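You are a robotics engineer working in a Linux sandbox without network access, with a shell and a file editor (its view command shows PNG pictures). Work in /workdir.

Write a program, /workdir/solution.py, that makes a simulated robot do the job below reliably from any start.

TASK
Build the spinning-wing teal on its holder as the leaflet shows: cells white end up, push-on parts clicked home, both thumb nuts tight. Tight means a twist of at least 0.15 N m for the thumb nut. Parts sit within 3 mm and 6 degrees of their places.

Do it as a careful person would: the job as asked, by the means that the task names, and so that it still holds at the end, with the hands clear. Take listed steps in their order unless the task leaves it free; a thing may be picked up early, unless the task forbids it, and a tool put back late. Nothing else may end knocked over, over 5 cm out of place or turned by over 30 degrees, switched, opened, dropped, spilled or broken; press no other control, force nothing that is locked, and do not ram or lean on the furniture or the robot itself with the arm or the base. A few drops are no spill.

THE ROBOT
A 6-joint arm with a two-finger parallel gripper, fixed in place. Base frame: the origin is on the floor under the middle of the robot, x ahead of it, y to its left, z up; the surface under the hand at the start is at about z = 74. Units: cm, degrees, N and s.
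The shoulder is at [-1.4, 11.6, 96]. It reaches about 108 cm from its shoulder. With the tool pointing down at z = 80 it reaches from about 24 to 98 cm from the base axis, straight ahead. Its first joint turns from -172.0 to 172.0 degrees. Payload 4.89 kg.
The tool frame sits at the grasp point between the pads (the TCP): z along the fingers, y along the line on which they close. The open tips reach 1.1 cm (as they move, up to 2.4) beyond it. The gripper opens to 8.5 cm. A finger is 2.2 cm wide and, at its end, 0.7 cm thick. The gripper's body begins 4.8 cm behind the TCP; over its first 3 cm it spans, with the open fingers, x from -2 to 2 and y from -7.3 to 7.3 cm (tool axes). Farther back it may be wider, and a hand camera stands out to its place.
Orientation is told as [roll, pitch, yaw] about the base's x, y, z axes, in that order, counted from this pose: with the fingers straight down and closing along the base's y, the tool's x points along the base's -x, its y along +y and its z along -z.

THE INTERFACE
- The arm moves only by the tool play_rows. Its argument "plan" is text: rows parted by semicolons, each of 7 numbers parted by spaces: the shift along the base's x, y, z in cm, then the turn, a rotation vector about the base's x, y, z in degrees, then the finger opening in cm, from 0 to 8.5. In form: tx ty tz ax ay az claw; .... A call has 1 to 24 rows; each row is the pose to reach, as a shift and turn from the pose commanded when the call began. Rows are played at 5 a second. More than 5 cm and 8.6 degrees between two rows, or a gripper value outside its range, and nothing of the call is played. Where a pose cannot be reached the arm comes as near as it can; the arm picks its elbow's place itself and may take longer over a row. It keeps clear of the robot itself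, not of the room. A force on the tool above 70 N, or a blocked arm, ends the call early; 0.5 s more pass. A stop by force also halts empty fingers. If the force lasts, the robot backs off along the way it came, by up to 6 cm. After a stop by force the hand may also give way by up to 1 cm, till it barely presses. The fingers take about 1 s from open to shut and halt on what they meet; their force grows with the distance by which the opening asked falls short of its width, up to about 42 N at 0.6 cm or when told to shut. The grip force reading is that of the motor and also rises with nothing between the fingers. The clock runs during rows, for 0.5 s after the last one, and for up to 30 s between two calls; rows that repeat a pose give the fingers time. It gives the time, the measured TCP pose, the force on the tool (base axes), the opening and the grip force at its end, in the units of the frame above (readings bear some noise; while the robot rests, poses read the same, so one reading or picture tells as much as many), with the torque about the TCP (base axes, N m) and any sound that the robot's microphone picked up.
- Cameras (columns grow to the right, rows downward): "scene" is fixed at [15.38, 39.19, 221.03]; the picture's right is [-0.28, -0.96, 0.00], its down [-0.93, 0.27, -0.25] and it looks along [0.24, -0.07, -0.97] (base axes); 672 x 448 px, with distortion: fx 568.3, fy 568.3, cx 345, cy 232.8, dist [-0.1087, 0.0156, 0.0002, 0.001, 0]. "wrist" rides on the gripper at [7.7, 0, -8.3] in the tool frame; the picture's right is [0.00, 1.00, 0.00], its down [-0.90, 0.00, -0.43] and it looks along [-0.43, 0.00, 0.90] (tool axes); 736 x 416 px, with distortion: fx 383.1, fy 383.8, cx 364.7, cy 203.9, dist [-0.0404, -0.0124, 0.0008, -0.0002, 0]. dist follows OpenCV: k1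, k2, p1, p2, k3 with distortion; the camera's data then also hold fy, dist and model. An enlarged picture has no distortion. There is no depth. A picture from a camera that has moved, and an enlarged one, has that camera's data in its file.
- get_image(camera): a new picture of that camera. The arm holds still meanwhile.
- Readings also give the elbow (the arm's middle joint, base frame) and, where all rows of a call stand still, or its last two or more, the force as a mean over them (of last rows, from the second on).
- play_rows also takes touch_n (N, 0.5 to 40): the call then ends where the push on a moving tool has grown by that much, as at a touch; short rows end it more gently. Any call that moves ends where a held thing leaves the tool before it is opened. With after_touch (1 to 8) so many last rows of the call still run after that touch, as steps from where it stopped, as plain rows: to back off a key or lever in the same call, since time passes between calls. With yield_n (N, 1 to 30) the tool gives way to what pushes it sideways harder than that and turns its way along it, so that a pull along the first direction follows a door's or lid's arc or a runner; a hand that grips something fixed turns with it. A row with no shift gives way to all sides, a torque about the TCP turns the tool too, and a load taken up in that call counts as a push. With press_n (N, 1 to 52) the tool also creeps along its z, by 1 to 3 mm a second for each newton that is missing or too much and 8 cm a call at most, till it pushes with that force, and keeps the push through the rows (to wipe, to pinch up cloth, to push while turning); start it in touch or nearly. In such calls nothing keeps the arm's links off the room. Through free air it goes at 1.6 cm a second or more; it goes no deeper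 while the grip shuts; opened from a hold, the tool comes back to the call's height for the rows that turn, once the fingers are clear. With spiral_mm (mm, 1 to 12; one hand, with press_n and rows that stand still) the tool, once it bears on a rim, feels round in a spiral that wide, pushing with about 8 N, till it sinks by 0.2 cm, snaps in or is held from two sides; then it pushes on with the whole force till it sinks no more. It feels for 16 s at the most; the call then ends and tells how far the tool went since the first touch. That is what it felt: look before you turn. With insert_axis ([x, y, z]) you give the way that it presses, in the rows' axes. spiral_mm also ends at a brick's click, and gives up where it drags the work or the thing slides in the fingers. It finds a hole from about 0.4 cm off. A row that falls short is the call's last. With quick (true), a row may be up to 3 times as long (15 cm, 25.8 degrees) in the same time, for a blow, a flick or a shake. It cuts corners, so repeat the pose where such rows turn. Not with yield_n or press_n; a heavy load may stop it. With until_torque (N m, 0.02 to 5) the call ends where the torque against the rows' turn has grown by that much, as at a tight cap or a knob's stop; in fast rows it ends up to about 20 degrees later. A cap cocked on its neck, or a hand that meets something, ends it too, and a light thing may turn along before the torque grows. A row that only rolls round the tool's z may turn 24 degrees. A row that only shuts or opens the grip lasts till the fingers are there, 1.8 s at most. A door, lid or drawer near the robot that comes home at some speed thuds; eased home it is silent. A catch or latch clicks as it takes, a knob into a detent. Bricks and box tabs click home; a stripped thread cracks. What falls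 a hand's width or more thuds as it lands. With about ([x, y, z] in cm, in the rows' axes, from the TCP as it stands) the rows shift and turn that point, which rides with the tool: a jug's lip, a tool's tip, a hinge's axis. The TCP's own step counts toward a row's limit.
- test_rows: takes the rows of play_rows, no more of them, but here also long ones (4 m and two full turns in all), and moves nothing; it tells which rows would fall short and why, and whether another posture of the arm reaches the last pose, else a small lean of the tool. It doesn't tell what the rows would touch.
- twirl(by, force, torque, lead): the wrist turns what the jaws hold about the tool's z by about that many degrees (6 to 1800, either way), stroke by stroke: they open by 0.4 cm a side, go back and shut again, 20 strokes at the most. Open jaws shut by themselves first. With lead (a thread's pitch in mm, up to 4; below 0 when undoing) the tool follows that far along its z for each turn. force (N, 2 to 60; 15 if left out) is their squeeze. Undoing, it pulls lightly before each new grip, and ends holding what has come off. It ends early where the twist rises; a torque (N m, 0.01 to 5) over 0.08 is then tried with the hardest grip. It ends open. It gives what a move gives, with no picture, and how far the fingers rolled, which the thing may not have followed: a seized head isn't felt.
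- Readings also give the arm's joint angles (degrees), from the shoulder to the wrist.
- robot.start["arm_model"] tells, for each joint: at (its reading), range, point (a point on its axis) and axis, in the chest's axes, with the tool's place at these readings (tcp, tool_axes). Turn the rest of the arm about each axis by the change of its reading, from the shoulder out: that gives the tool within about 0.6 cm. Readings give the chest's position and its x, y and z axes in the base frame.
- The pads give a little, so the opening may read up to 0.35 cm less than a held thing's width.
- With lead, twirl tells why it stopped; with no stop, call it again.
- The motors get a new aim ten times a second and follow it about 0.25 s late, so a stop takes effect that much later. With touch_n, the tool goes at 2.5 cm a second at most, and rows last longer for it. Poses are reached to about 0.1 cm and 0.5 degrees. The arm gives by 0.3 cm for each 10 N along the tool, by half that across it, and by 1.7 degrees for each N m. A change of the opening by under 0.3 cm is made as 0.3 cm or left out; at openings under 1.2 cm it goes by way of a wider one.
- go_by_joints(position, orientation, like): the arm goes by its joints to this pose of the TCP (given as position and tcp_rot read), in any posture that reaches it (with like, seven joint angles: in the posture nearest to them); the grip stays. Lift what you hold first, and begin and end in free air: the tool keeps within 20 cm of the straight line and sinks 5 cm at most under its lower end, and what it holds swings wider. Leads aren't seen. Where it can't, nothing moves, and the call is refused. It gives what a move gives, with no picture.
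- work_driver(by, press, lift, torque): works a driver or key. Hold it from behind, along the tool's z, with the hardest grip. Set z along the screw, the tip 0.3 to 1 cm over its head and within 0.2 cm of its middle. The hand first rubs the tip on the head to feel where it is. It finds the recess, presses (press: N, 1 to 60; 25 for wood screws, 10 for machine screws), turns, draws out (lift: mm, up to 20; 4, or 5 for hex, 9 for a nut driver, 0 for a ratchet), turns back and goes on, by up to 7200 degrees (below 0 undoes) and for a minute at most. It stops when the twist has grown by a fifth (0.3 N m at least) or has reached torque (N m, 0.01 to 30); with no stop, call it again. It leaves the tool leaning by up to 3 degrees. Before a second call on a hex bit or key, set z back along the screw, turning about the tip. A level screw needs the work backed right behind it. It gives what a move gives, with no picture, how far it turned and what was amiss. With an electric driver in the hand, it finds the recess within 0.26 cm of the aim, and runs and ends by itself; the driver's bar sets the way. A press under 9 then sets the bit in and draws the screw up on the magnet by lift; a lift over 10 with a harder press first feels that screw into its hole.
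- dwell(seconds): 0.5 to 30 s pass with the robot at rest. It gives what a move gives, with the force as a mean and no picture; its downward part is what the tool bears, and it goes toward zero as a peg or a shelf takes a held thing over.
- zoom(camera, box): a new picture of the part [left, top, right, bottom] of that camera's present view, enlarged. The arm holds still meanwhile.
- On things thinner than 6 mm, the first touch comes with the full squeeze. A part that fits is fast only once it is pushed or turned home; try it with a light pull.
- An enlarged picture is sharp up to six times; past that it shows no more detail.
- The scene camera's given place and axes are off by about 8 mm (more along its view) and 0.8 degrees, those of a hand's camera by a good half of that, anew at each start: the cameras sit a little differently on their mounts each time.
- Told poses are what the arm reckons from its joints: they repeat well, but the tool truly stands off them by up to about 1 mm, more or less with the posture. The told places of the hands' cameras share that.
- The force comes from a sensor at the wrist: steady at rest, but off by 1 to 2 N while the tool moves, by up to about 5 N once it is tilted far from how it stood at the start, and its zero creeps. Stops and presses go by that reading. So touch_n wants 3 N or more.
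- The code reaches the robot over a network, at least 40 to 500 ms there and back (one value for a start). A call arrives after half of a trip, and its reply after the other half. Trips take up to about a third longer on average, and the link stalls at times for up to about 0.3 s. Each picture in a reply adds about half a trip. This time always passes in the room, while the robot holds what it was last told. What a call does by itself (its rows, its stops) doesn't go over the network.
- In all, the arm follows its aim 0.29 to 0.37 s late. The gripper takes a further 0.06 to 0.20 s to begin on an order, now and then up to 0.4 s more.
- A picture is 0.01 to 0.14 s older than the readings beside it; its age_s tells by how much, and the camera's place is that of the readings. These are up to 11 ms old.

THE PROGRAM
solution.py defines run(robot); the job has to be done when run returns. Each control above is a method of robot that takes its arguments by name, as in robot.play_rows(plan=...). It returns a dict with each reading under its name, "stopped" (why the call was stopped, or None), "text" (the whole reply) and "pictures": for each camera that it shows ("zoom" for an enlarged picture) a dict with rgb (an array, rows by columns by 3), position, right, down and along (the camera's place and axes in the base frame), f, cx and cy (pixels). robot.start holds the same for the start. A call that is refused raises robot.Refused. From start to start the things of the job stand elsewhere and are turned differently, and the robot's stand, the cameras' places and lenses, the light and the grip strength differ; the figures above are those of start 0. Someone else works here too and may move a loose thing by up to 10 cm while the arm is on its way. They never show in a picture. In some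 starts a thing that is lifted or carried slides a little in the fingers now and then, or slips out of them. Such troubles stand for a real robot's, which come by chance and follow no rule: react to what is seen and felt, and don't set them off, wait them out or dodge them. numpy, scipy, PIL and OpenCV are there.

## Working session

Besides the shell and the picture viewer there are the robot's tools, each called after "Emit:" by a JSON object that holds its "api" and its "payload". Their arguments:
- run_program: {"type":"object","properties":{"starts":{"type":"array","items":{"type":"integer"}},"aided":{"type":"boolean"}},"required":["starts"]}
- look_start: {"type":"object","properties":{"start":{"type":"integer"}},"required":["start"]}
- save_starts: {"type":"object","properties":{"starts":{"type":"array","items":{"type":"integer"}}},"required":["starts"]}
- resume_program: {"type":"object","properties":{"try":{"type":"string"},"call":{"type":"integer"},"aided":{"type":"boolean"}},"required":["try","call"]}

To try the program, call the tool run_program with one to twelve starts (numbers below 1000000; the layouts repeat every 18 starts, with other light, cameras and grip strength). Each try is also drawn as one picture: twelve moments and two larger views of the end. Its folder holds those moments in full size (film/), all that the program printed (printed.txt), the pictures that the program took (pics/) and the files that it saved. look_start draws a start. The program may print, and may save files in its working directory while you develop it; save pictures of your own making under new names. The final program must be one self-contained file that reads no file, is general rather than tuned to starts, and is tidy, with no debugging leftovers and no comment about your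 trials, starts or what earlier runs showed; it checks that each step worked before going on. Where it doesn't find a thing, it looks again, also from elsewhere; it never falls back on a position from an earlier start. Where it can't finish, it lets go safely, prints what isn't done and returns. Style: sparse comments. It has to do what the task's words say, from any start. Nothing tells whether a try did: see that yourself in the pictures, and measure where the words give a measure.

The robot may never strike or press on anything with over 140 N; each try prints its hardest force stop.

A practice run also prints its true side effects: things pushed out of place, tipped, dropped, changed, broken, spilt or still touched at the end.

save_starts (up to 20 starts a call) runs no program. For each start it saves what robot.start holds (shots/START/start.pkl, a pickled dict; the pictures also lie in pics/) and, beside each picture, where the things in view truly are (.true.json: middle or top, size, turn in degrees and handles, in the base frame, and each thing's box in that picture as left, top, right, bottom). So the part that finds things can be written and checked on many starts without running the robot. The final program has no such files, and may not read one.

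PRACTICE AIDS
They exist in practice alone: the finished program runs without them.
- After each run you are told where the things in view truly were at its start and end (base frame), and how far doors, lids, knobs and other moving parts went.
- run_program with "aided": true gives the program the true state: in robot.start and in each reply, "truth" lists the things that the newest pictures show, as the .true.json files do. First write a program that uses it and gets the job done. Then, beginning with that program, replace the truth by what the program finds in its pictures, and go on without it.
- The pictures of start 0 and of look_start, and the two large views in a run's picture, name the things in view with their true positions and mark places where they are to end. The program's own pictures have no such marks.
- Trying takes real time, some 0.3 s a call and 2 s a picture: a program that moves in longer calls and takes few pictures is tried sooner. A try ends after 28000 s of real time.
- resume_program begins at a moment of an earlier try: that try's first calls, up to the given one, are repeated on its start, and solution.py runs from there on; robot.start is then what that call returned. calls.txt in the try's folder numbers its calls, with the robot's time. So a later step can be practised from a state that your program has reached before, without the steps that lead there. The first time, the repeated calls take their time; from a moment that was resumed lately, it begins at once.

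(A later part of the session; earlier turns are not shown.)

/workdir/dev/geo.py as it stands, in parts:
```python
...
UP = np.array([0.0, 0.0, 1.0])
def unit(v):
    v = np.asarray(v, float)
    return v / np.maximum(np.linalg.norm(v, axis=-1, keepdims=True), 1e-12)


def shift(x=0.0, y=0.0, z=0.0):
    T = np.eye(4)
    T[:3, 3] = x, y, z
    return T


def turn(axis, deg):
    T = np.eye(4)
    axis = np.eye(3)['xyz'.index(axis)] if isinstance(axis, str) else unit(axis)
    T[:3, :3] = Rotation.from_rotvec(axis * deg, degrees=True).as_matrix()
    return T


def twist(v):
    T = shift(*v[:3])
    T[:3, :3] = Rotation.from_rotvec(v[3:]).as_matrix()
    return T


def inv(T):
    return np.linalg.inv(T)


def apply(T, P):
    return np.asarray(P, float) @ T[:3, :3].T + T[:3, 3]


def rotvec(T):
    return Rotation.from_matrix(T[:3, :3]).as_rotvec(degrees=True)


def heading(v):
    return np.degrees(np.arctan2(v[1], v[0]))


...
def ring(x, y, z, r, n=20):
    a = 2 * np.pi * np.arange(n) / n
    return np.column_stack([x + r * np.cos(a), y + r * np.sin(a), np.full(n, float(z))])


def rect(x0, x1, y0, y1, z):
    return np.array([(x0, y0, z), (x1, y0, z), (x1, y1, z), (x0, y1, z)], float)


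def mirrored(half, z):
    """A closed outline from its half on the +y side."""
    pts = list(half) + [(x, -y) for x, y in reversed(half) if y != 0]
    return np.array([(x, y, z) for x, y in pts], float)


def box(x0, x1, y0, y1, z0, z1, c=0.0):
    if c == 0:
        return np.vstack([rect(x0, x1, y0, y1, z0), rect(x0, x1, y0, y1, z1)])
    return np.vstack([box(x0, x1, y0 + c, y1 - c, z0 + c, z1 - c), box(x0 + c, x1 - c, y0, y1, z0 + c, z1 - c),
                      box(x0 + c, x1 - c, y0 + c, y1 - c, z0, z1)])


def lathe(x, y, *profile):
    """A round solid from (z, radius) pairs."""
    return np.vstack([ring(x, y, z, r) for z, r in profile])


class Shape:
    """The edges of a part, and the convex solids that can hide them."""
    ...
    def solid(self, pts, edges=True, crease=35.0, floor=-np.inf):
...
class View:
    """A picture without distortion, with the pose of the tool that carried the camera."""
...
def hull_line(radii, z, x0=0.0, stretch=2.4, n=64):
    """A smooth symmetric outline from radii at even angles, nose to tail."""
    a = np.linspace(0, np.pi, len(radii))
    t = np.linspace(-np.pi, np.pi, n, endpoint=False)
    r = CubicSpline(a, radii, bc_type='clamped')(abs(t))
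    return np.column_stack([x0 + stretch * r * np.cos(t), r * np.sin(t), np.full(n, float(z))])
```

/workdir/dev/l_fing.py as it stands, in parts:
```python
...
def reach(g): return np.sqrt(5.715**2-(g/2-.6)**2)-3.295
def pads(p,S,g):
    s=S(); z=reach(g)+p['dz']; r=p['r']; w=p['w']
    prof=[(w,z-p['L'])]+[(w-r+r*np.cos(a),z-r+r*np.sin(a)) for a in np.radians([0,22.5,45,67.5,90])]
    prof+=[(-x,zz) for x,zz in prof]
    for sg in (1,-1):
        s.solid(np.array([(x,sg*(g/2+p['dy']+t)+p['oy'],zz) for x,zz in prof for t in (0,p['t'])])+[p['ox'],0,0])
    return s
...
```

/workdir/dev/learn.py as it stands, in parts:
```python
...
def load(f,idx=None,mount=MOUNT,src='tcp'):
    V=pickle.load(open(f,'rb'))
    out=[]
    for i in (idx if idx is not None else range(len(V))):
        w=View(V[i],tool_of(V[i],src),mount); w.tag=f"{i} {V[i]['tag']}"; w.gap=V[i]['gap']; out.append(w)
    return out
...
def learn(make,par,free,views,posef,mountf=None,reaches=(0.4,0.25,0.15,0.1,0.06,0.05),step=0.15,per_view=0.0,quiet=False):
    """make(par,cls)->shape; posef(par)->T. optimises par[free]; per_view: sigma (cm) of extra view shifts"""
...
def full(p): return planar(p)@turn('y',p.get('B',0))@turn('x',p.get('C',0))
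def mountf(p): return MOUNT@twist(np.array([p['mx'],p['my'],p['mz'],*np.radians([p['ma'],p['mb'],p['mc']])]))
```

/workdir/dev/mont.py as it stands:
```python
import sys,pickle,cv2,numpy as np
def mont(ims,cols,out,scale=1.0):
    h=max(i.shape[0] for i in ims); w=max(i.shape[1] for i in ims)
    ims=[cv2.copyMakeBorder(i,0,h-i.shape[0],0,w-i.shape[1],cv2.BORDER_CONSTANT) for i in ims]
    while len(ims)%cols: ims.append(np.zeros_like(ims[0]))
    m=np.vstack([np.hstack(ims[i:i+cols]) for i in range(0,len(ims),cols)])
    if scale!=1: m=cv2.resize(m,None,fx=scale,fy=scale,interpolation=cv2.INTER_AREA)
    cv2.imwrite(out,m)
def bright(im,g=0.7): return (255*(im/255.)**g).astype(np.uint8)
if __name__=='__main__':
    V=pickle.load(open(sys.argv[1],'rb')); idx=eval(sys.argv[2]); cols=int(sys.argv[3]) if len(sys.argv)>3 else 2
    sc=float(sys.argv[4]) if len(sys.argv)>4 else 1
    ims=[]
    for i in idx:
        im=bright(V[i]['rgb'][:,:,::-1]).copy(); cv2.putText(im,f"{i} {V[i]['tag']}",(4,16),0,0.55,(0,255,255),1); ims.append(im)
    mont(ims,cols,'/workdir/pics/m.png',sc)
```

View /workdir/pics/m.png

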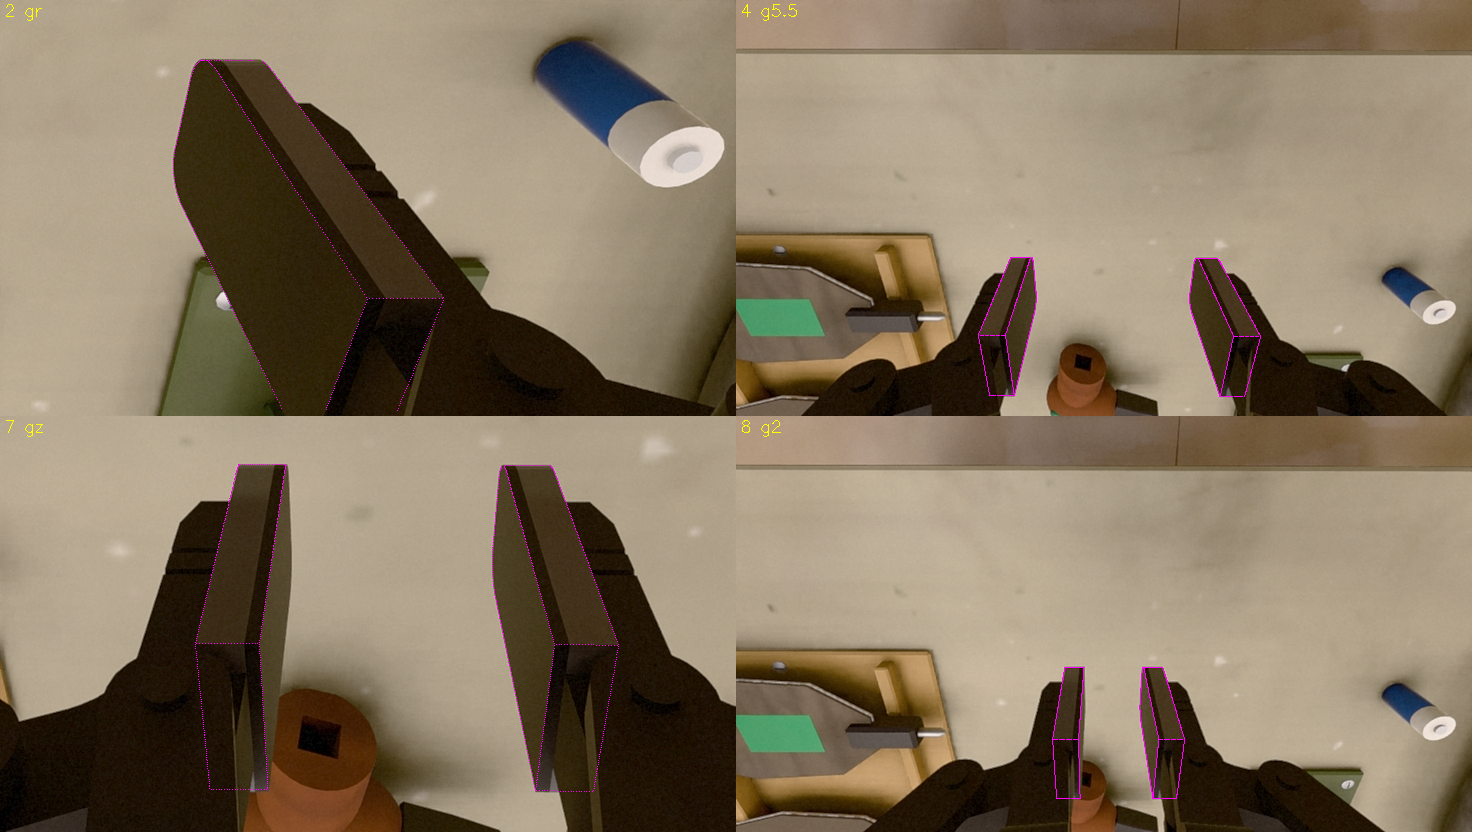

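```bash
cd /workdir/dev; cat > l_joint.py <<'EOF'
from learn import *
import l_holder,l_belly,l_fing
MP=dict(mx=-0.50,my=0.035,mz=0.31,ma=0.59,mb=0.06,mc=-0.25)
U=load('/workdir/runs/004_start0/views.pkl',range(1,20,2),src='cam')
p=dict(l_holder.par); p.update(X=61.89,Y=19.124,Z=74.045,A=180,L=7.5,W=4,h=.4,c=.08,u0=-4.5,u1=5.45,uw=2.2,uz0=3.4,uz1=4,sx=6.5,sy=3,sz=.53,sr=.41,px=2,pw=.8,pt=.63,pz0=4.7,pz1=4.95,qx=-3,qr=.4,qz0=4.7,qz1=4.9,qt=.25,**MP)
p=learn(l_holder.make,p,[k for k in p if k not in ('Z','qz0')],U,planar,mountf,reaches=(.06,.05,.04,.04),per_view=.01)
U=load('/workdir/runs/005_start0/views.pkl',range(14),src='cam')
b=pickle.load(open('belly.pkl','rb')); b.update(ki=.87,ko=1.12,Z=74.045,X=55.72,**MP)
for k in 'c0 c1 n0 n1 t0 px fx rx m0 m1 s0 s1 k0 k1'.split(): b[k]-=0.05*-1
b['X']=55.768+0.05
for k in 'h nz tz fz pz0 pz1 fzt rzt mz sz kz'.split(): b[k]-=.045
b=learn(l_belly.make,b,[k for k in b if k not in('X','Z','pz0','sc')],U,planar,mountf,reaches=(.07,.05,.04),per_view=0.01,step=.25)
U=load('/workdir/runs/006_start0/views.pkl',range(12))
for M in (p,b):
  for idx in ([0,1,2],[6,7]):
    vs=[U[i] for i in idx]
    for v in vs: v.in_hand=1; v.mount=mountf(M)
    g=vs[0].gap; mk=lambda p,S:l_fing.pads(p,S,g)
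    learn(mk,dict(dz=0.05,r=.48,w=1.09,L=3.75,t=.66,dy=0.0,ox=0,oy=0),'dz r t dy w oy L'.split(),vs,lambda p:np.eye(4),reaches=(.1,.06,.04,.03),step=.05)
EOF
python3 l_joint.py
```

```text
{'X': 61.889, 'Y': 19.121, 'A': 179.976, 'L': 7.502, 'W': 4.003, 'h': 0.346, 'c': 0.0, 'u0': -4.455, 'u1': 5.356, 'uw': 2.099, 'uz0': 3.423, 'uz1': 4.007, 'sx': 6.492, 'sy': 2.996, 'sz': 0.561, 'sr': 0.411, 'px': 2.003, 'pw': 0.798, 'pt': 0.628, 'pz0': 4.673, 'pz1': 4.96, 'qx': -2.991, 'qr': 0.291, 'qz1': 4.902, 'qt': 0.255, 'mx': -0.482, 'my': 0.035, 'mz': 0.261, 'ma': 0.586, 'mb': 0.027, 'mc': -0.143}
median abs res mm [0.04, 0.05, 0.13, 0.16, 0.04, 0.08, 0.1, 0.07, 0.05, 0.04]
view shifts mm [[0.1, 0.0, 0.1], [0.1, -0.1, 0.0], [-0.0, 0.1, -0.1], [0.0, 0.0, -0.0], [-0.1, 0.1, 0.0], [-0.0, 0.1, -0.0], [0.0, -0.0, 0.0], [-0.2, -0.0, 0.1], [-0.0, -0.2, 0.0], [-0.0, -0.0, -0.1]]
{'Y': 34.808, 'A': -177.498, 'h': 3.968, 'c0': -8.587, 'c1': 5.373, 'cw': 3.583, 'cc': 1.792, 'n0': 0.544, 'n1': 2.234, 'nz': 3.118, 't0': -9.018, 'tw': 1.361, 'tz': 3.027, 'px': -5.909, 'py': 2.505, 'fz': 1.395, 'pr': 0.302, 'pz1': 5.578, 'pt': 0.154, 'fx': 6.588, 'fzt': 8.86, 'rx': -9.998, 'rzt': 7.679, 'sr': 0.27, 'st': 0.194, 'm0': -0.232, 'm1': 4.548, 'mw': 1.481, 'wall': 0.26, 'mz': 0.279, 's0': -2.765, 's1': -1.385, 'sw': 1.535, 'sz': 2.182, 'k0': -4.809, 'k1': -7.008, 'kz': 2.969, 'ki': 0.886, 'ko': 1.1, 'r0': 5.532, 'r1': 5.761, 'r2': 6.093, 'r3': 5.927, 'r4': 5.516, 'r5': 5.496, 'r6': 5.678, 'r7': 5.789, 'r8': 5.721, 'mx': -0.481, 'my': -0.009, 'ma': 0.532, 'mb': 0.019, 'mc': -0.182}
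median abs res mm [0.06, 0.06, 0.05, 0.07, 0.08, 0.11, 0.06, 0.06, 0.11, 0.07, 0.08, 0.06, 0.06, 0.1]
view shifts mm [[-0.1, 0.1, 0.0], [0.0, -0.1, -0.0], [0.1, -0.0, -0.0], [0.1, -0.0, -0.0], [0.0, 0.0, 0.1], [-0.1, 0.0, 0.1], [0.0, -0.0, 0.0], [-0.0, 0.0, 0.0], [0.0, 0.0, 0.0], [0.0, -0.1, -0.0], [-0.0, 0.0, -0.1], [-0.0, 0.1, -0.1], [-0.1, 0.1, -0.2], [0.0, -0.1, 0.1]]
{'dz': 0.01, 'r': 0.482, 't': 0.66, 'dy': 0.007, 'w': 1.094, 'oy': 0.007, 'L': 3.732}
median abs res mm [0.06, 0.03, 0.01]
{'dz': 0.024, 'r': 0.474, 't': 0.657, 'dy': 0.011, 'w': 1.092, 'oy': 0.007, 'L': 3.727}
median abs res mm [0.04, 0.02]
{'dz': 0.073, 'r': 0.491, 't': 0.662, 'dy': 0.022, 'w': 1.098, 'oy': 0.012, 'L': 3.747}
median abs res mm [0.06, 0.04, 0.02]
{'dz': 0.094, 'r': 0.488, 't': 0.659, 'dy': 0.016, 'w': 1.095, 'oy': 0.01, 'L': 3.745}
median abs res mm [0.04, 0.01]
```

```bash
cd /workdir
cd dev; cat > parts.py <<'EOF'
from geo import *

HULL = (5.53, 5.76, 6.09, 5.93, 5.516, 5.5, 5.678, 5.79, 5.715)


def holder_shape():
    s = Shape().solid(box(-7.5, 7.5, -4, 4, 0, 0.35), floor=0.2).solid(box(-4.46, 5.38, -2.11, 2.11, 3.42, 4))
    s.solid(box(0.8, 3.2, -1.2, 1.2, 0.4, 3.4), edges=False)
    for x, y, z in rect(-6.495, 6.495, -3, 3, 0.55):
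        s.line(ring(x, y, z, 0.41))
    s.solid(np.vstack([box(1.2, 2.8, -0.8, 0.8, 4, 4.67), rect(1.372, 2.628, -0.628, 0.628, 4.96)]), crease=25, floor=4.1)
    return s.line(ring(-3, 0, 4.9, 0.255))


def belly_shape():
    s, rim = Shape(), hull_line(HULL, 3.98)
    for a, b in ((2, 16), (18, 47), (49, 63)):
        s.line(rim[a:b], closed=False)
    for g in (1, -1):
        for line in ([(5.38, 0), (5.38, 1.79), (3.59, 3.585), (2.24, 3.585), (2.24, 5.4)],
                     [(-8.59, 0), (-8.59, 1.79), (-6.8, 3.585), (0.55, 3.585), (0.55, 5.4)],
                     [(-9.02, 0), (-9.02, 1.36), (-13.1, 1.36)]):
            s.line(np.array([(x, g * y, 3.98) for x, y in line]), closed=False)
        for wall in ([(-9, 1.3), (-6.8, 3.6), (0.5, 3.6), (0.5, 5.5), (-9, 4.3)],
                     [(2.25, 3.6), (3.6, 3.6), (7, 0.2), (7, 5.2), (2.25, 5.5)],
                     [(-9, 1.4), (-9, 4.3), (-13.2, 1.4)]):
            s.solid(np.array([(x, g * y, z) for x, y in wall for z in (0.5, 3.98)]), edges=False)
        s.solid(lathe(-5.9, g * 2.5, (1.4, 0.3), (5.3, 0.3), (5.6, 0.155)), crease=50, floor=2)
    s.solid(box(5.4, 12.5, -3.5, 3.5, 0.5, 3.98), edges=False).solid(box(-9, -8.6, -2, 2, 0.5, 3.98), edges=False)
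    for x, foot, top in ((6.6, 4, 8.87), (-10, 3.05, 7.69)):
        s.solid(lathe(x, 0, (foot, 0.27), (top - 0.15, 0.27), (top, 0.195)), crease=30, floor=foot + 0.1)
    for x0, x1, y, z in ((-0.23, 4.57, 1.49, 2.25), (-2.77, -1.39, 1.53, 2.2)):
        s.line(rect(x0, x1, -y, y, z)).line(rect(x0 - 0.26, x1 + 0.26, -y - 0.26, y + 0.26, z))
    for x in (-4.8, -7):
        s.line(ring(x, 0, 2.98, 0.886)).line(ring(x, 0, 2.98, 1.1))
    return s


def back_shape():
    rim = hull_line(HULL, 0)[:31:-1]
    height = CubicSpline([-13.7, -12, -9, -5, 0, 5, 9, 12, 13.3], [0.8, 2.83, 4.18, 4.81, 4.96, 4.77, 4.05, 2.69, 1.02])

    def arc(x, top):
        h = float(height(x))
        a = np.linspace(0, np.arcsin(min(1, top / h) ** 1.2), 9)
        y, z = np.interp(x, rim[:, 0], rim[:, 1]) * np.cos(a) ** (1 / 1.2), h * np.sin(a) ** (1 / 1.2)
        return np.column_stack([np.full(18, x), np.r_[y, -y[::-1]], np.r_[z, z[::-1]]])

    s = Shape()
    for xs, top in (((-13.5, -13, -12.3, -11.3, -10, -8.5), 2.4), ((-8.5, -7, -5, -2.5, 0, 2.5, 5), 9),
                    ((5, 6.8, 8.5), 3.59), ((8.5, 10, 11.3, 12.3, 12.9), 1.78)):
        s.solid(np.vstack([arc(x, top) for x in xs]), crease=40)
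    for x in (5.98, 6.8):
        band = arc(x, 3.59)
        s.line(band[:9], unit((0, 1, 0.6)), closed=False).line(band[9:], unit((0, -1, 0.6)), closed=False)
    s.line(ring(6.6, 0, 3.59, 0.35)).line(ring(-10, 0, 2.4, 0.35))
    s.solid(np.vstack([box(9.9, 10.88, -0.49, 0.49, 1.8, 3.02), rect(9.98, 10.8, -0.41, 0.41, 3.14)]), crease=25, floor=1.9)
    ends, middle = [(3.16, 0.84), (-5.11, 0.76)], [(2.4, 1.11), (-3.14, 1.11)]
    return s.solid(np.vstack([mirrored(ends + middle, 4.3), mirrored(ends, 4.62), mirrored(middle, 6.2)]),
                   crease=25, floor=4.4)


def motor_shape():
    s = Shape().solid(box(-1.49, 3.1, -1.39, 1.39, 0, 1.3)).solid(box(-1.4, 1.4, -1.4, 1.4, 1.3, 4.4, 0.2))
    s.solid(lathe(2.25, 0, (1.3, 0.81), (3.86, 0.81), (3.98, 0.7)), floor=1.4)
    for g in (1, -1):
        axle = shift(0, 0, 2.61) @ turn('x', -90 * g)
        s.solid(apply(axle, lathe(0, 0, (1.4, 0.395), (4.31, 0.395))))
        s.solid(apply(axle, lathe(0, 0, (4.31, 0.686), (6.19, 0.686))))
        s.line(apply(axle, ring(0, 0, 6.19, 0.294)), (0, g, 0))
    return s


def receiver_shape():
    return Shape().solid(box(-0.6, 0.6, -1.4, 1.4, 0, 4.6, 0.08))


def cell_shape():
    s = Shape().solid(lathe(0, 0, (0, 0.81), (2.42, 0.81))).solid(lathe(0, 0, (2.42, 0.828), (3.28, 0.828)))
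    return s.solid(lathe(0, 0, (3.28, 0.3), (3.43, 0.3)), floor=3.3)


def bridge_shape():
    half = [(1.8, 1.2), (0.7, 3.095), (-0.7, 3.095), (-1.8, 1.2)]
    s = Shape().solid(np.vstack([mirrored(half, 0), mirrored(half, 1.11)]), crease=20)
    for y in (2.5, -2.5):
        s.line(ring(0, y, 1.11, 0.336)).line(ring(0, y, 0, 0.336), -UP)
    return s


def tail_shape():
    half = [(0.9, 1.305), (-4.42, 1.305), (-5.41, 0.87), (-5.8, 0.3)]
    s = Shape().solid(np.vstack([mirrored(half, 0), mirrored(half, 0.9)]))
    return s.line(ring(0, 0, 0.9, 0.348)).line(ring(0, 0, 0, 0.348), -UP)


def nut_shape():
    s = Shape().solid(lathe(0, 0, (0.41, 1.21), (1.51, 1.21))).solid(lathe(0, 0, (0, 0.7), (0.41, 0.7)))
    return s.line(ring(0, 0, 1.51, 0.33)).line(ring(0, 0, 0, 0.33), -UP)


def head_shape():
    ball = lathe(0, 0, *[(np.sin(a), np.cos(a)) for a in np.radians(np.linspace(-82, 82, 14))])[:, [0, 2, 1]]
    s = Shape().solid(ball * [2.597, 1.75, 1.872] + [0.873, 0, 3.408])
    s.solid(np.vstack([ring(0, 0, 0, 1.595, 24), ring(0.352, 0, 3, 1.451, 24)]))
    s.solid(np.array([(x, g * y, z) for x, y, top in ((2.8, 0.656, 3.677), (6.03, 0.526, 2.648))
                      for g in (1, -1) for z in (2.33, top)]))
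    for g in (1, -1):
        s.line(apply(shift(1.767, g * 1.55, 3.96) @ turn('x', 90), ring(0, 0, 0, 0.275, 10)), (0, g, 0))
    return s.line(rect(-0.55, 0.55, -0.55, 0.55, 0), -UP)


def wing_shape():
    s = Shape().solid(box(-3.8, 0, -0.7, 0.7, -0.7, 0.7, 0.15))
    s.solid(apply(turn('y', 90), lathe(0, 0, (0, 0.255), (1.2, 0.255), (1.5, 0.12))))
    half = [(-2.62, 1.19), (-5.5, 3.4), (-11, 3.8), (-15.5, 2.39), (-17.17, 0)]
    s.solid(np.vstack([mirrored(half, 0.16), mirrored(half, -0.16)]))
    return s.line(rect(-10.51, -6, -1.41, 1.41, 0.17))


def tip_reach(gap):
    """How far the finger tips stand beyond the TCP at this opening."""
    return np.sqrt(5.715 ** 2 - (gap / 2 - 0.6) ** 2) - 3.295


def hand_shape(gap):
    s, tip, inner = Shape(), tip_reach(gap) + 0.04, gap / 2 + 0.012
    side = [(1.095, tip - 3.74)] + [(0.61 + 0.485 * np.cos(a), tip - 0.485 + 0.485 * np.sin(a))
                                    for a in np.linspace(0, np.pi / 2, 5)]
    for g in (1, -1):
        s.solid(np.array([(m * x, g * (inner + t), z) for x, z in side for m in (1, -1) for t in (0, 0.66)]))
        s.solid(box(-0.7, 0.7, g * (inner + 0.6), g * (inner + 1.55), tip - 4, tip - 0.7), edges=False)
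        s.solid(np.vstack([rect(-1.4, 1.4, g * inner, g * (inner + 2), tip - 3.7),
                           rect(-1.4, 1.4, g * (inner + 2), g * (inner + 3.6), tip - 4.6),
                           rect(-2, 2, g * 0.6, g * 7.3, -7.5)]), edges=False)
    return s
EOF
cat > arm.py <<'EOF'
from parts import *

DOWN = turn('y', 180)
MOUNT = shift(7.7, 0, -8.3) @ turn('y', -25.5) @ turn('z', 90)
WRIST_LIMIT = 171.0


class Trouble(Exception):
    """A step did not work out."""


def between(A, B, t):
    T = twist(np.r_[0, 0, 0, np.radians(rotvec(B @ inv(A))) * t]) @ A
    T[:3, 3] = A[:3, 3] + t * (B[:3, 3] - A[:3, 3])
    return T


def apart(A, B):
    return np.linalg.norm(A[:3, 3] - B[:3, 3]), np.linalg.norm(rotvec(B @ inv(A)))


def raised(T, dz):
    return shift(0, 0, dz) @ T


class Arm:
    def __init__(self, robot):
        self.robot, start = robot, robot.start
        model = start['arm_model']
        point, axis = np.array(model['point']), np.array(model['axis'])
        self.base = point[0] @ np.array(start['chest axes']) + start['chest position']
        flat = point - np.outer(point @ axis[1], axis[1])
        self.stretch = np.linalg.norm(flat[3] - flat[1]) + np.linalg.norm(flat[4] - flat[3])
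        self.offset = (point[6] - point[0]) @ axis[1]
        self.elbow_link = abs((point[6] - point[5]) @ axis[5])
        self.length = (np.array(model['tcp']) - point[5]) @ axis[6]
        self.mount, self.biases, self.clicks = MOUNT.copy(), [], 0
        self.read(start)
        self.aim, self.claw = self.pose.copy(), min(8.5, self.gap)
        self.lens = start['pictures']['wrist']

    def read(self, reply):
        self.reply = reply
        self.pose = shift(*reply['position'])
        self.pose[:3, :3] = Rotation.from_euler('xyz', reply['tcp_rot'], degrees=True).as_matrix() @ DOWN[:3, :3]
        self.gap, self.force = reply['finger_gap'], np.array(reply['contact_force'])
        self.torque = np.array(reply['ft_torque'])
        return reply

    def wrist(self, p, z):
        """For the tool at p, pointing along z: the wrist's centre and the axis of the arm's plane."""
        centre = p - self.length * z
        x, y = centre[:2] - self.base[:2]
        a = np.arctan2(y, x) - np.arcsin(min(1.0, self.offset / np.hypot(x, y)))
        return centre, np.array([-np.sin(a), np.cos(a), 0])

    def posture(self, T):
        """The span from shoulder to wrist, the last joint's angle and the forearm's end."""
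        z, y = T[:3, 2], T[:3, 1]
        centre, normal = self.wrist(T[:3, 3], z)
        end = centre + self.elbow_link * unit(np.cross(normal, z)) - self.offset * normal
        roll = np.degrees(np.arctan2(np.cross(normal, y) @ z, normal @ y))
        return np.linalg.norm(end - self.base), roll, end

    def reaches(self, T):
        span, roll, end = self.posture(T)
        outward = (end - self.base)[:2] @ (T[:2, 3] - self.base[:2]) > 0
        return outward and 15.0 < span < self.stretch - 0.8 and abs(roll) < WRIST_LIMIT

    def rolled(self, p, z, roll):
        normal = self.wrist(p, z)[1]
        y = turn(z, roll)[:3, :3] @ unit(normal - (normal @ z) * z)
        T = shift(*p)
        T[:3, :3] = np.column_stack([np.cross(y, z), y, z])
        return T

    def drawn_in(self, T):
        """T, moved towards the base until it is well within reach."""
        for _ in range(40):
            extra = self.posture(T)[0] - (self.stretch - 0.8)
            if extra <= 0:
                break
            T = shift(*-max(extra, 0.1) * unit(T[:2, 3] - self.base[:2])) @ T
        return T

    def play(self, poses, claws=None, **options):
        """Plays the poses as rows; True if they all ran."""
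        claws = [self.claw] * len(poses) if claws is None else claws
        while poses:
            n = min(24, len(poses))
            turns = [rotvec(T @ inv(self.aim)) for T in poses[:n]]
            n = next((i for i, v in enumerate(turns) if np.linalg.norm(v) > 170), n)
            rows = [(*(T[:3, 3] - self.aim[:3, 3]), *v, c) for T, v, c in zip(poses[:n], turns, claws)]
            self.read(self.robot.play_rows(plan=';'.join(' '.join(f'{x:.4f}' for x in r) for r in rows), **options))
            self.claw = claws[n - 1]
            if self.reply['stopped'] or {'press_n', 'yield_n'} & set(options):
                self.aim = self.pose.copy()
                return not self.reply['stopped']
            self.aim, poses, claws = poses[n - 1].copy(), poses[n:], claws[n:]
            if apart(self.aim, self.pose)[0] > 2.0:
                self.aim = self.pose.copy()
                return False
        return True

    def steps(self, A, B, step, angle=7.0):
        d, a = apart(A, B)
        n = max(1, int(np.ceil(max(d / step, a / angle))))
        return [between(A, B, (i + 1) / n) for i in range(n)]

    def line(self, T, step=2.0, rest=1, **options):
        return self.play(self.steps(self.aim, T, step) + [T] * rest, **options)

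    def settle(self, T, tolerance=0.015):
        """Goes to T and takes out what the motors leave of the error."""
        self.line(T, 1.0)
        for _ in range(3):
            d, a = apart(self.pose, T)
            if d < tolerance and a < 0.12 or d > 0.5:
                break
            self.line(T @ inv(self.pose) @ self.aim, 1.0)

    def route(self, T, height):
        """Up, round the base with the last joint kept in its range, and down to T."""
        A, B = (self.drawn_in(raised(E, max(0.0, height - E[2, 3]))) for E in (self.aim, T))
        ra, rb = A[:3, 3] - self.base, B[:3, 3] - self.base
        a, b = (np.array([np.hypot(*r[:2]), heading(r), r[2], self.posture(E)[1], *E[:3, 2]]) for r, E in ((ra, A), (rb, B)))
        n = int(max(apart(A, B)[0] / 3, abs(b[3] - a[3]) / 6, apart(A, B)[1] / 6)) + 1
        path = [self.aim, A]
        for v in np.linspace(a, b, n + 1)[1:]:
            p = self.base + apply(turn('z', v[1]), [v[0], 0, v[2]])
            path.append(self.drawn_in(self.rolled(p, unit(v[4:]), v[3])))
        return path + [T]

    def travel(self, T, height, claw=None):
        if claw is not None:
            self.claw = claw
        path = self.route(T, height)
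        poses = [E for A, B in zip(path, path[1:]) if max(apart(A, B)) > 1e-3 for E in self.steps(A, B, 4.0, 8.3)]
        if not self.play(poses + [T, T]):
            raise Trouble('the arm was stopped on its way: ' + str(self.reply['stopped']))

    def jaws(self, claw):
        self.play([self.aim] * 3, [float(np.clip(claw, 0, 8.5))] * 3)

    def look(self, points=None, most=4.0):
        """A picture from the hand's camera, enlarged round these points."""
        size = np.array(self.lens['rgb'].shape[1::-1], float)
        low, high = np.zeros(2), size
        if points is not None:
            Q = apply(inv(self.pose @ self.mount), points)
            uv = self.lens['f'] * Q[:, :2] / np.maximum(Q[:, 2:], 1.0) + [self.lens['cx'], self.lens['cy']]
            uv = np.clip(uv, 0, size)
            span = size * np.clip(((np.ptp(uv, axis=0) + 24) / size).max(), 1 / most, 1)
            low = np.clip((uv.min(0) + uv.max(0) - span) / 2, 0, size - span)
            high = low + span
        pic = self.robot.zoom(camera='wrist', box=[int(round(x)) for x in (*low, *high)])['pictures']['zoom']
        told = shift(*pic['position'])
        told[:3, :3] = Rotation.from_matrix(np.column_stack([pic['right'], pic['down'], pic['along']])).as_matrix()
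        tool = told @ inv(MOUNT)
        if len(self.biases) < 10:
            self.biases.append(tool[:3, 3] - self.pose[:3, 3])
        tool[:3, 3] -= np.median(self.biases, axis=0)
        return View(pic, tool, self.mount, [(hand_shape(self.gap), tool)])

    def facing(self, target, distance, yaw, lean):
        """The tool pose that puts the camera this far from target, its view leaning from the vertical."""
        T = turn('z', yaw) @ turn('y', 25.5 - lean) @ DOWN
        camera = T @ MOUNT
        T[:3, 3] = np.asarray(target) - distance * camera[:3, 2] - camera[:3, 3]
        return T
EOF
cat > devlog.py <<'EOF'
import pickle, time, traceback
class Logged:
    def __init__(s, robot):
        s._r=robot; s.Refused=robot.Refused; s.start=robot.start; s._log=[('start',{},robot.start)]; s._f=open('log.txt','w')
    def __getattr__(s,name):
        def f(**k):
            r=getattr(s._r,name)(**k); s._log.append((name,k,r))
            a={x:(y if x!='plan' else '%d rows last %s'%(y.count(';')+1,y.split(';')[-1])) for x,y in k.items()}
            extra={x:y for x,y in r.items() if x not in ('text','pictures','truth','elbow','chest position','chest axes',"joints allow a turn about the tool's z of",'joint angles') and 'times;' not in x and y is not None}
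            print(len(s._log)-1,name,a,'->',' '.join(f'{x[:8]}={y}' for x,y in extra.items()),file=s._f,flush=True)
            return r
        return f
    def save(s):
        pickle.dump(s._log,open('log.pkl','wb'))
def logged(run,robot):
    L=Logged(robot)
    import builtins; p=builtins.print
    def pr(*a,**k):
        p(*a,**k)
        if 'file' not in k: p('#',*a,file=L._f,flush=True)
    builtins.print=pr
    try: run(L)
    finally: L.save(); builtins.print=p
EOF
cat > e4.py <<'EOF'
import sys; sys.path.insert(0,'/workdir/dev')
from arm import *
from devlog import logged
def go(robot):
    a=Arm(robot); out=[]
    S=[(42,-14),(68,-12),(68,20),(42,20),(42,58),(66,54)]
    if a.pose[1,3]>20: S=S[::-1]
    for x,y in S:
        T=a.drawn_in(a.facing((x,y,74),46,0,8 if x<50 else 20))
        a.travel(T,106,8.5)
        v=a.look(); out.append(dict(rgb=v.rgb,f=v.f,cx=v.centre[0],cy=v.centre[1],tool=v.tool,gap=a.gap))
    pickle.dump(out,open('survey.pkl','wb'))
import pickle
def run(robot): logged(go,robot)
EOF
cp e4.py ../solution.py
```

```text
(no output)
```

Emit:
{"api": "run_program", "payload": {"starts": [1,17]}}

```text
start 1: the program ran to its end; ended at 18 s after 12 calls; force stops 0; side effects: none; picture: runs/007_start1/film.png
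truly, at the start (base frame, cm): battery cell middle [61.2, 41.7, 75.6], turned -128.0 degrees; battery cell middle [73.1, 76.8, 75.6], turned -125.0 degrees; teal tail middle [77.9, 29.9, 74.4], turned -86.0 degrees; back shell middle [77.5, 55.0, 77.2], turned -179.0 degrees; belly shell middle [47.3, 30.1, 78.5], turned -76.0 degrees; wing motor middle [47.4, 7.3, 76.2], turned -129.0 degrees; battery bridge middle [72.9, 40.0, 74.5], turned -11.0 degrees; remote receiver middle [79.2, 19.0, 74.6], turned 171.0 degrees; thumb nut middle [58.0, 60.5, 74.7], turned -54.0 degrees; thumb nut middle [48.6, 57.6, 74.7], turned 16.0 degrees; teal head middle [62.1, 10.9, 75.7], turned 97.0 degrees; decoy wing middle [54.2, -9.2, 76.0], turned 1.0 degrees; decoy wing middle [65.3, -9.0, 76.0], turned 0.0 degrees
truly, at the end (base frame, cm): battery cell middle [61.2, 41.7, 75.6], turned -128.0 degrees; battery cell middle [73.1, 76.8, 75.6], turned -125.0 degrees; teal tail middle [77.9, 29.9, 74.4], turned -86.0 degrees; back shell middle [77.5, 55.0, 77.2], turned -179.0 degrees; belly shell middle [47.3, 30.1, 78.5], turned -76.0 degrees; wing motor middle [47.4, 7.3, 76.2], turned -129.0 degrees; battery bridge middle [72.9, 40.0, 74.5], turned -11.0 degrees; remote receiver middle [79.2, 19.0, 74.6], turned 171.0 degrees; thumb nut middle [58.0, 60.5, 74.7], turned -54.0 degrees; thumb nut middle [48.6, 57.6, 74.7], turned 16.0 degrees; teal head middle [62.1, 10.9, 75.7], turned 97.0 degrees; decoy wing middle [54.2, -9.2, 76.0], turned 1.0 degrees; decoy wing middle [65.3, -9.0, 76.0], turned 0.0 degrees

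start 17: the program ran to its end; ended at 22 s after 12 calls; force stops 0; side effects: none; picture: runs/007_start17/film.png
truly, at the start (base frame, cm): battery cell middle [38.3, 38.3, 75.6], turned -21.0 degrees; battery cell middle [42.3, 55.3, 75.6], turned -100.0 degrees; teal tail middle [49.8, 8.4, 74.4], turned 34.0 degrees; back shell middle [54.7, 60.7, 77.2], turned 81.0 degrees; belly shell middle [62.8, 34.9, 78.5], turned -12.0 degrees; wing motor middle [44.0, 0.5, 76.2], turned -92.0 degrees; battery bridge middle [41.1, 64.7, 74.5], turned 112.0 degrees; remote receiver middle [60.7, 10.5, 74.6], turned 36.0 degrees; thumb nut middle [41.9, 46.7, 74.7], turned -40.0 degrees; thumb nut middle [82.0, 57.6, 74.7], turned -130.0 degrees; teal head middle [68.9, 9.5, 75.7], turned -82.0 degrees; decoy wing middle [49.3, -14.0, 76.0], turned 0.0 degrees; decoy wing middle [60.5, -13.0, 76.0], turned -6.0 degrees
truly, at the end (base frame, cm): battery cell middle [38.3, 38.3, 75.6], turned -21.0 degrees; battery cell middle [42.3, 55.3, 75.6], turned -100.0 degrees; teal tail middle [49.8, 8.4, 74.4], turned 34.0 degrees; back shell middle [54.7, 60.7, 77.2], turned 81.0 degrees; belly shell middle [62.8, 34.9, 78.5], turned -12.0 degrees; wing motor middle [44.0, 0.5, 76.2], turned -92.0 degrees; battery bridge middle [41.1, 64.7, 74.5], turned 112.0 degrees; remote receiver middle [60.7, 10.5, 74.6], turned 36.0 degrees; thumb nut middle [41.9, 46.7, 74.7], turned -40.0 degrees; thumb nut middle [82.0, 57.6, 74.7], turned -130.0 degrees; teal head middle [68.9, 9.5, 75.7], turned -82.0 degrees; decoy wing middle [49.3, -14.0, 76.0], turned 0.0 degrees; decoy wing middle [60.5, -13.0, 76.0], turned -6.0 degrees
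```

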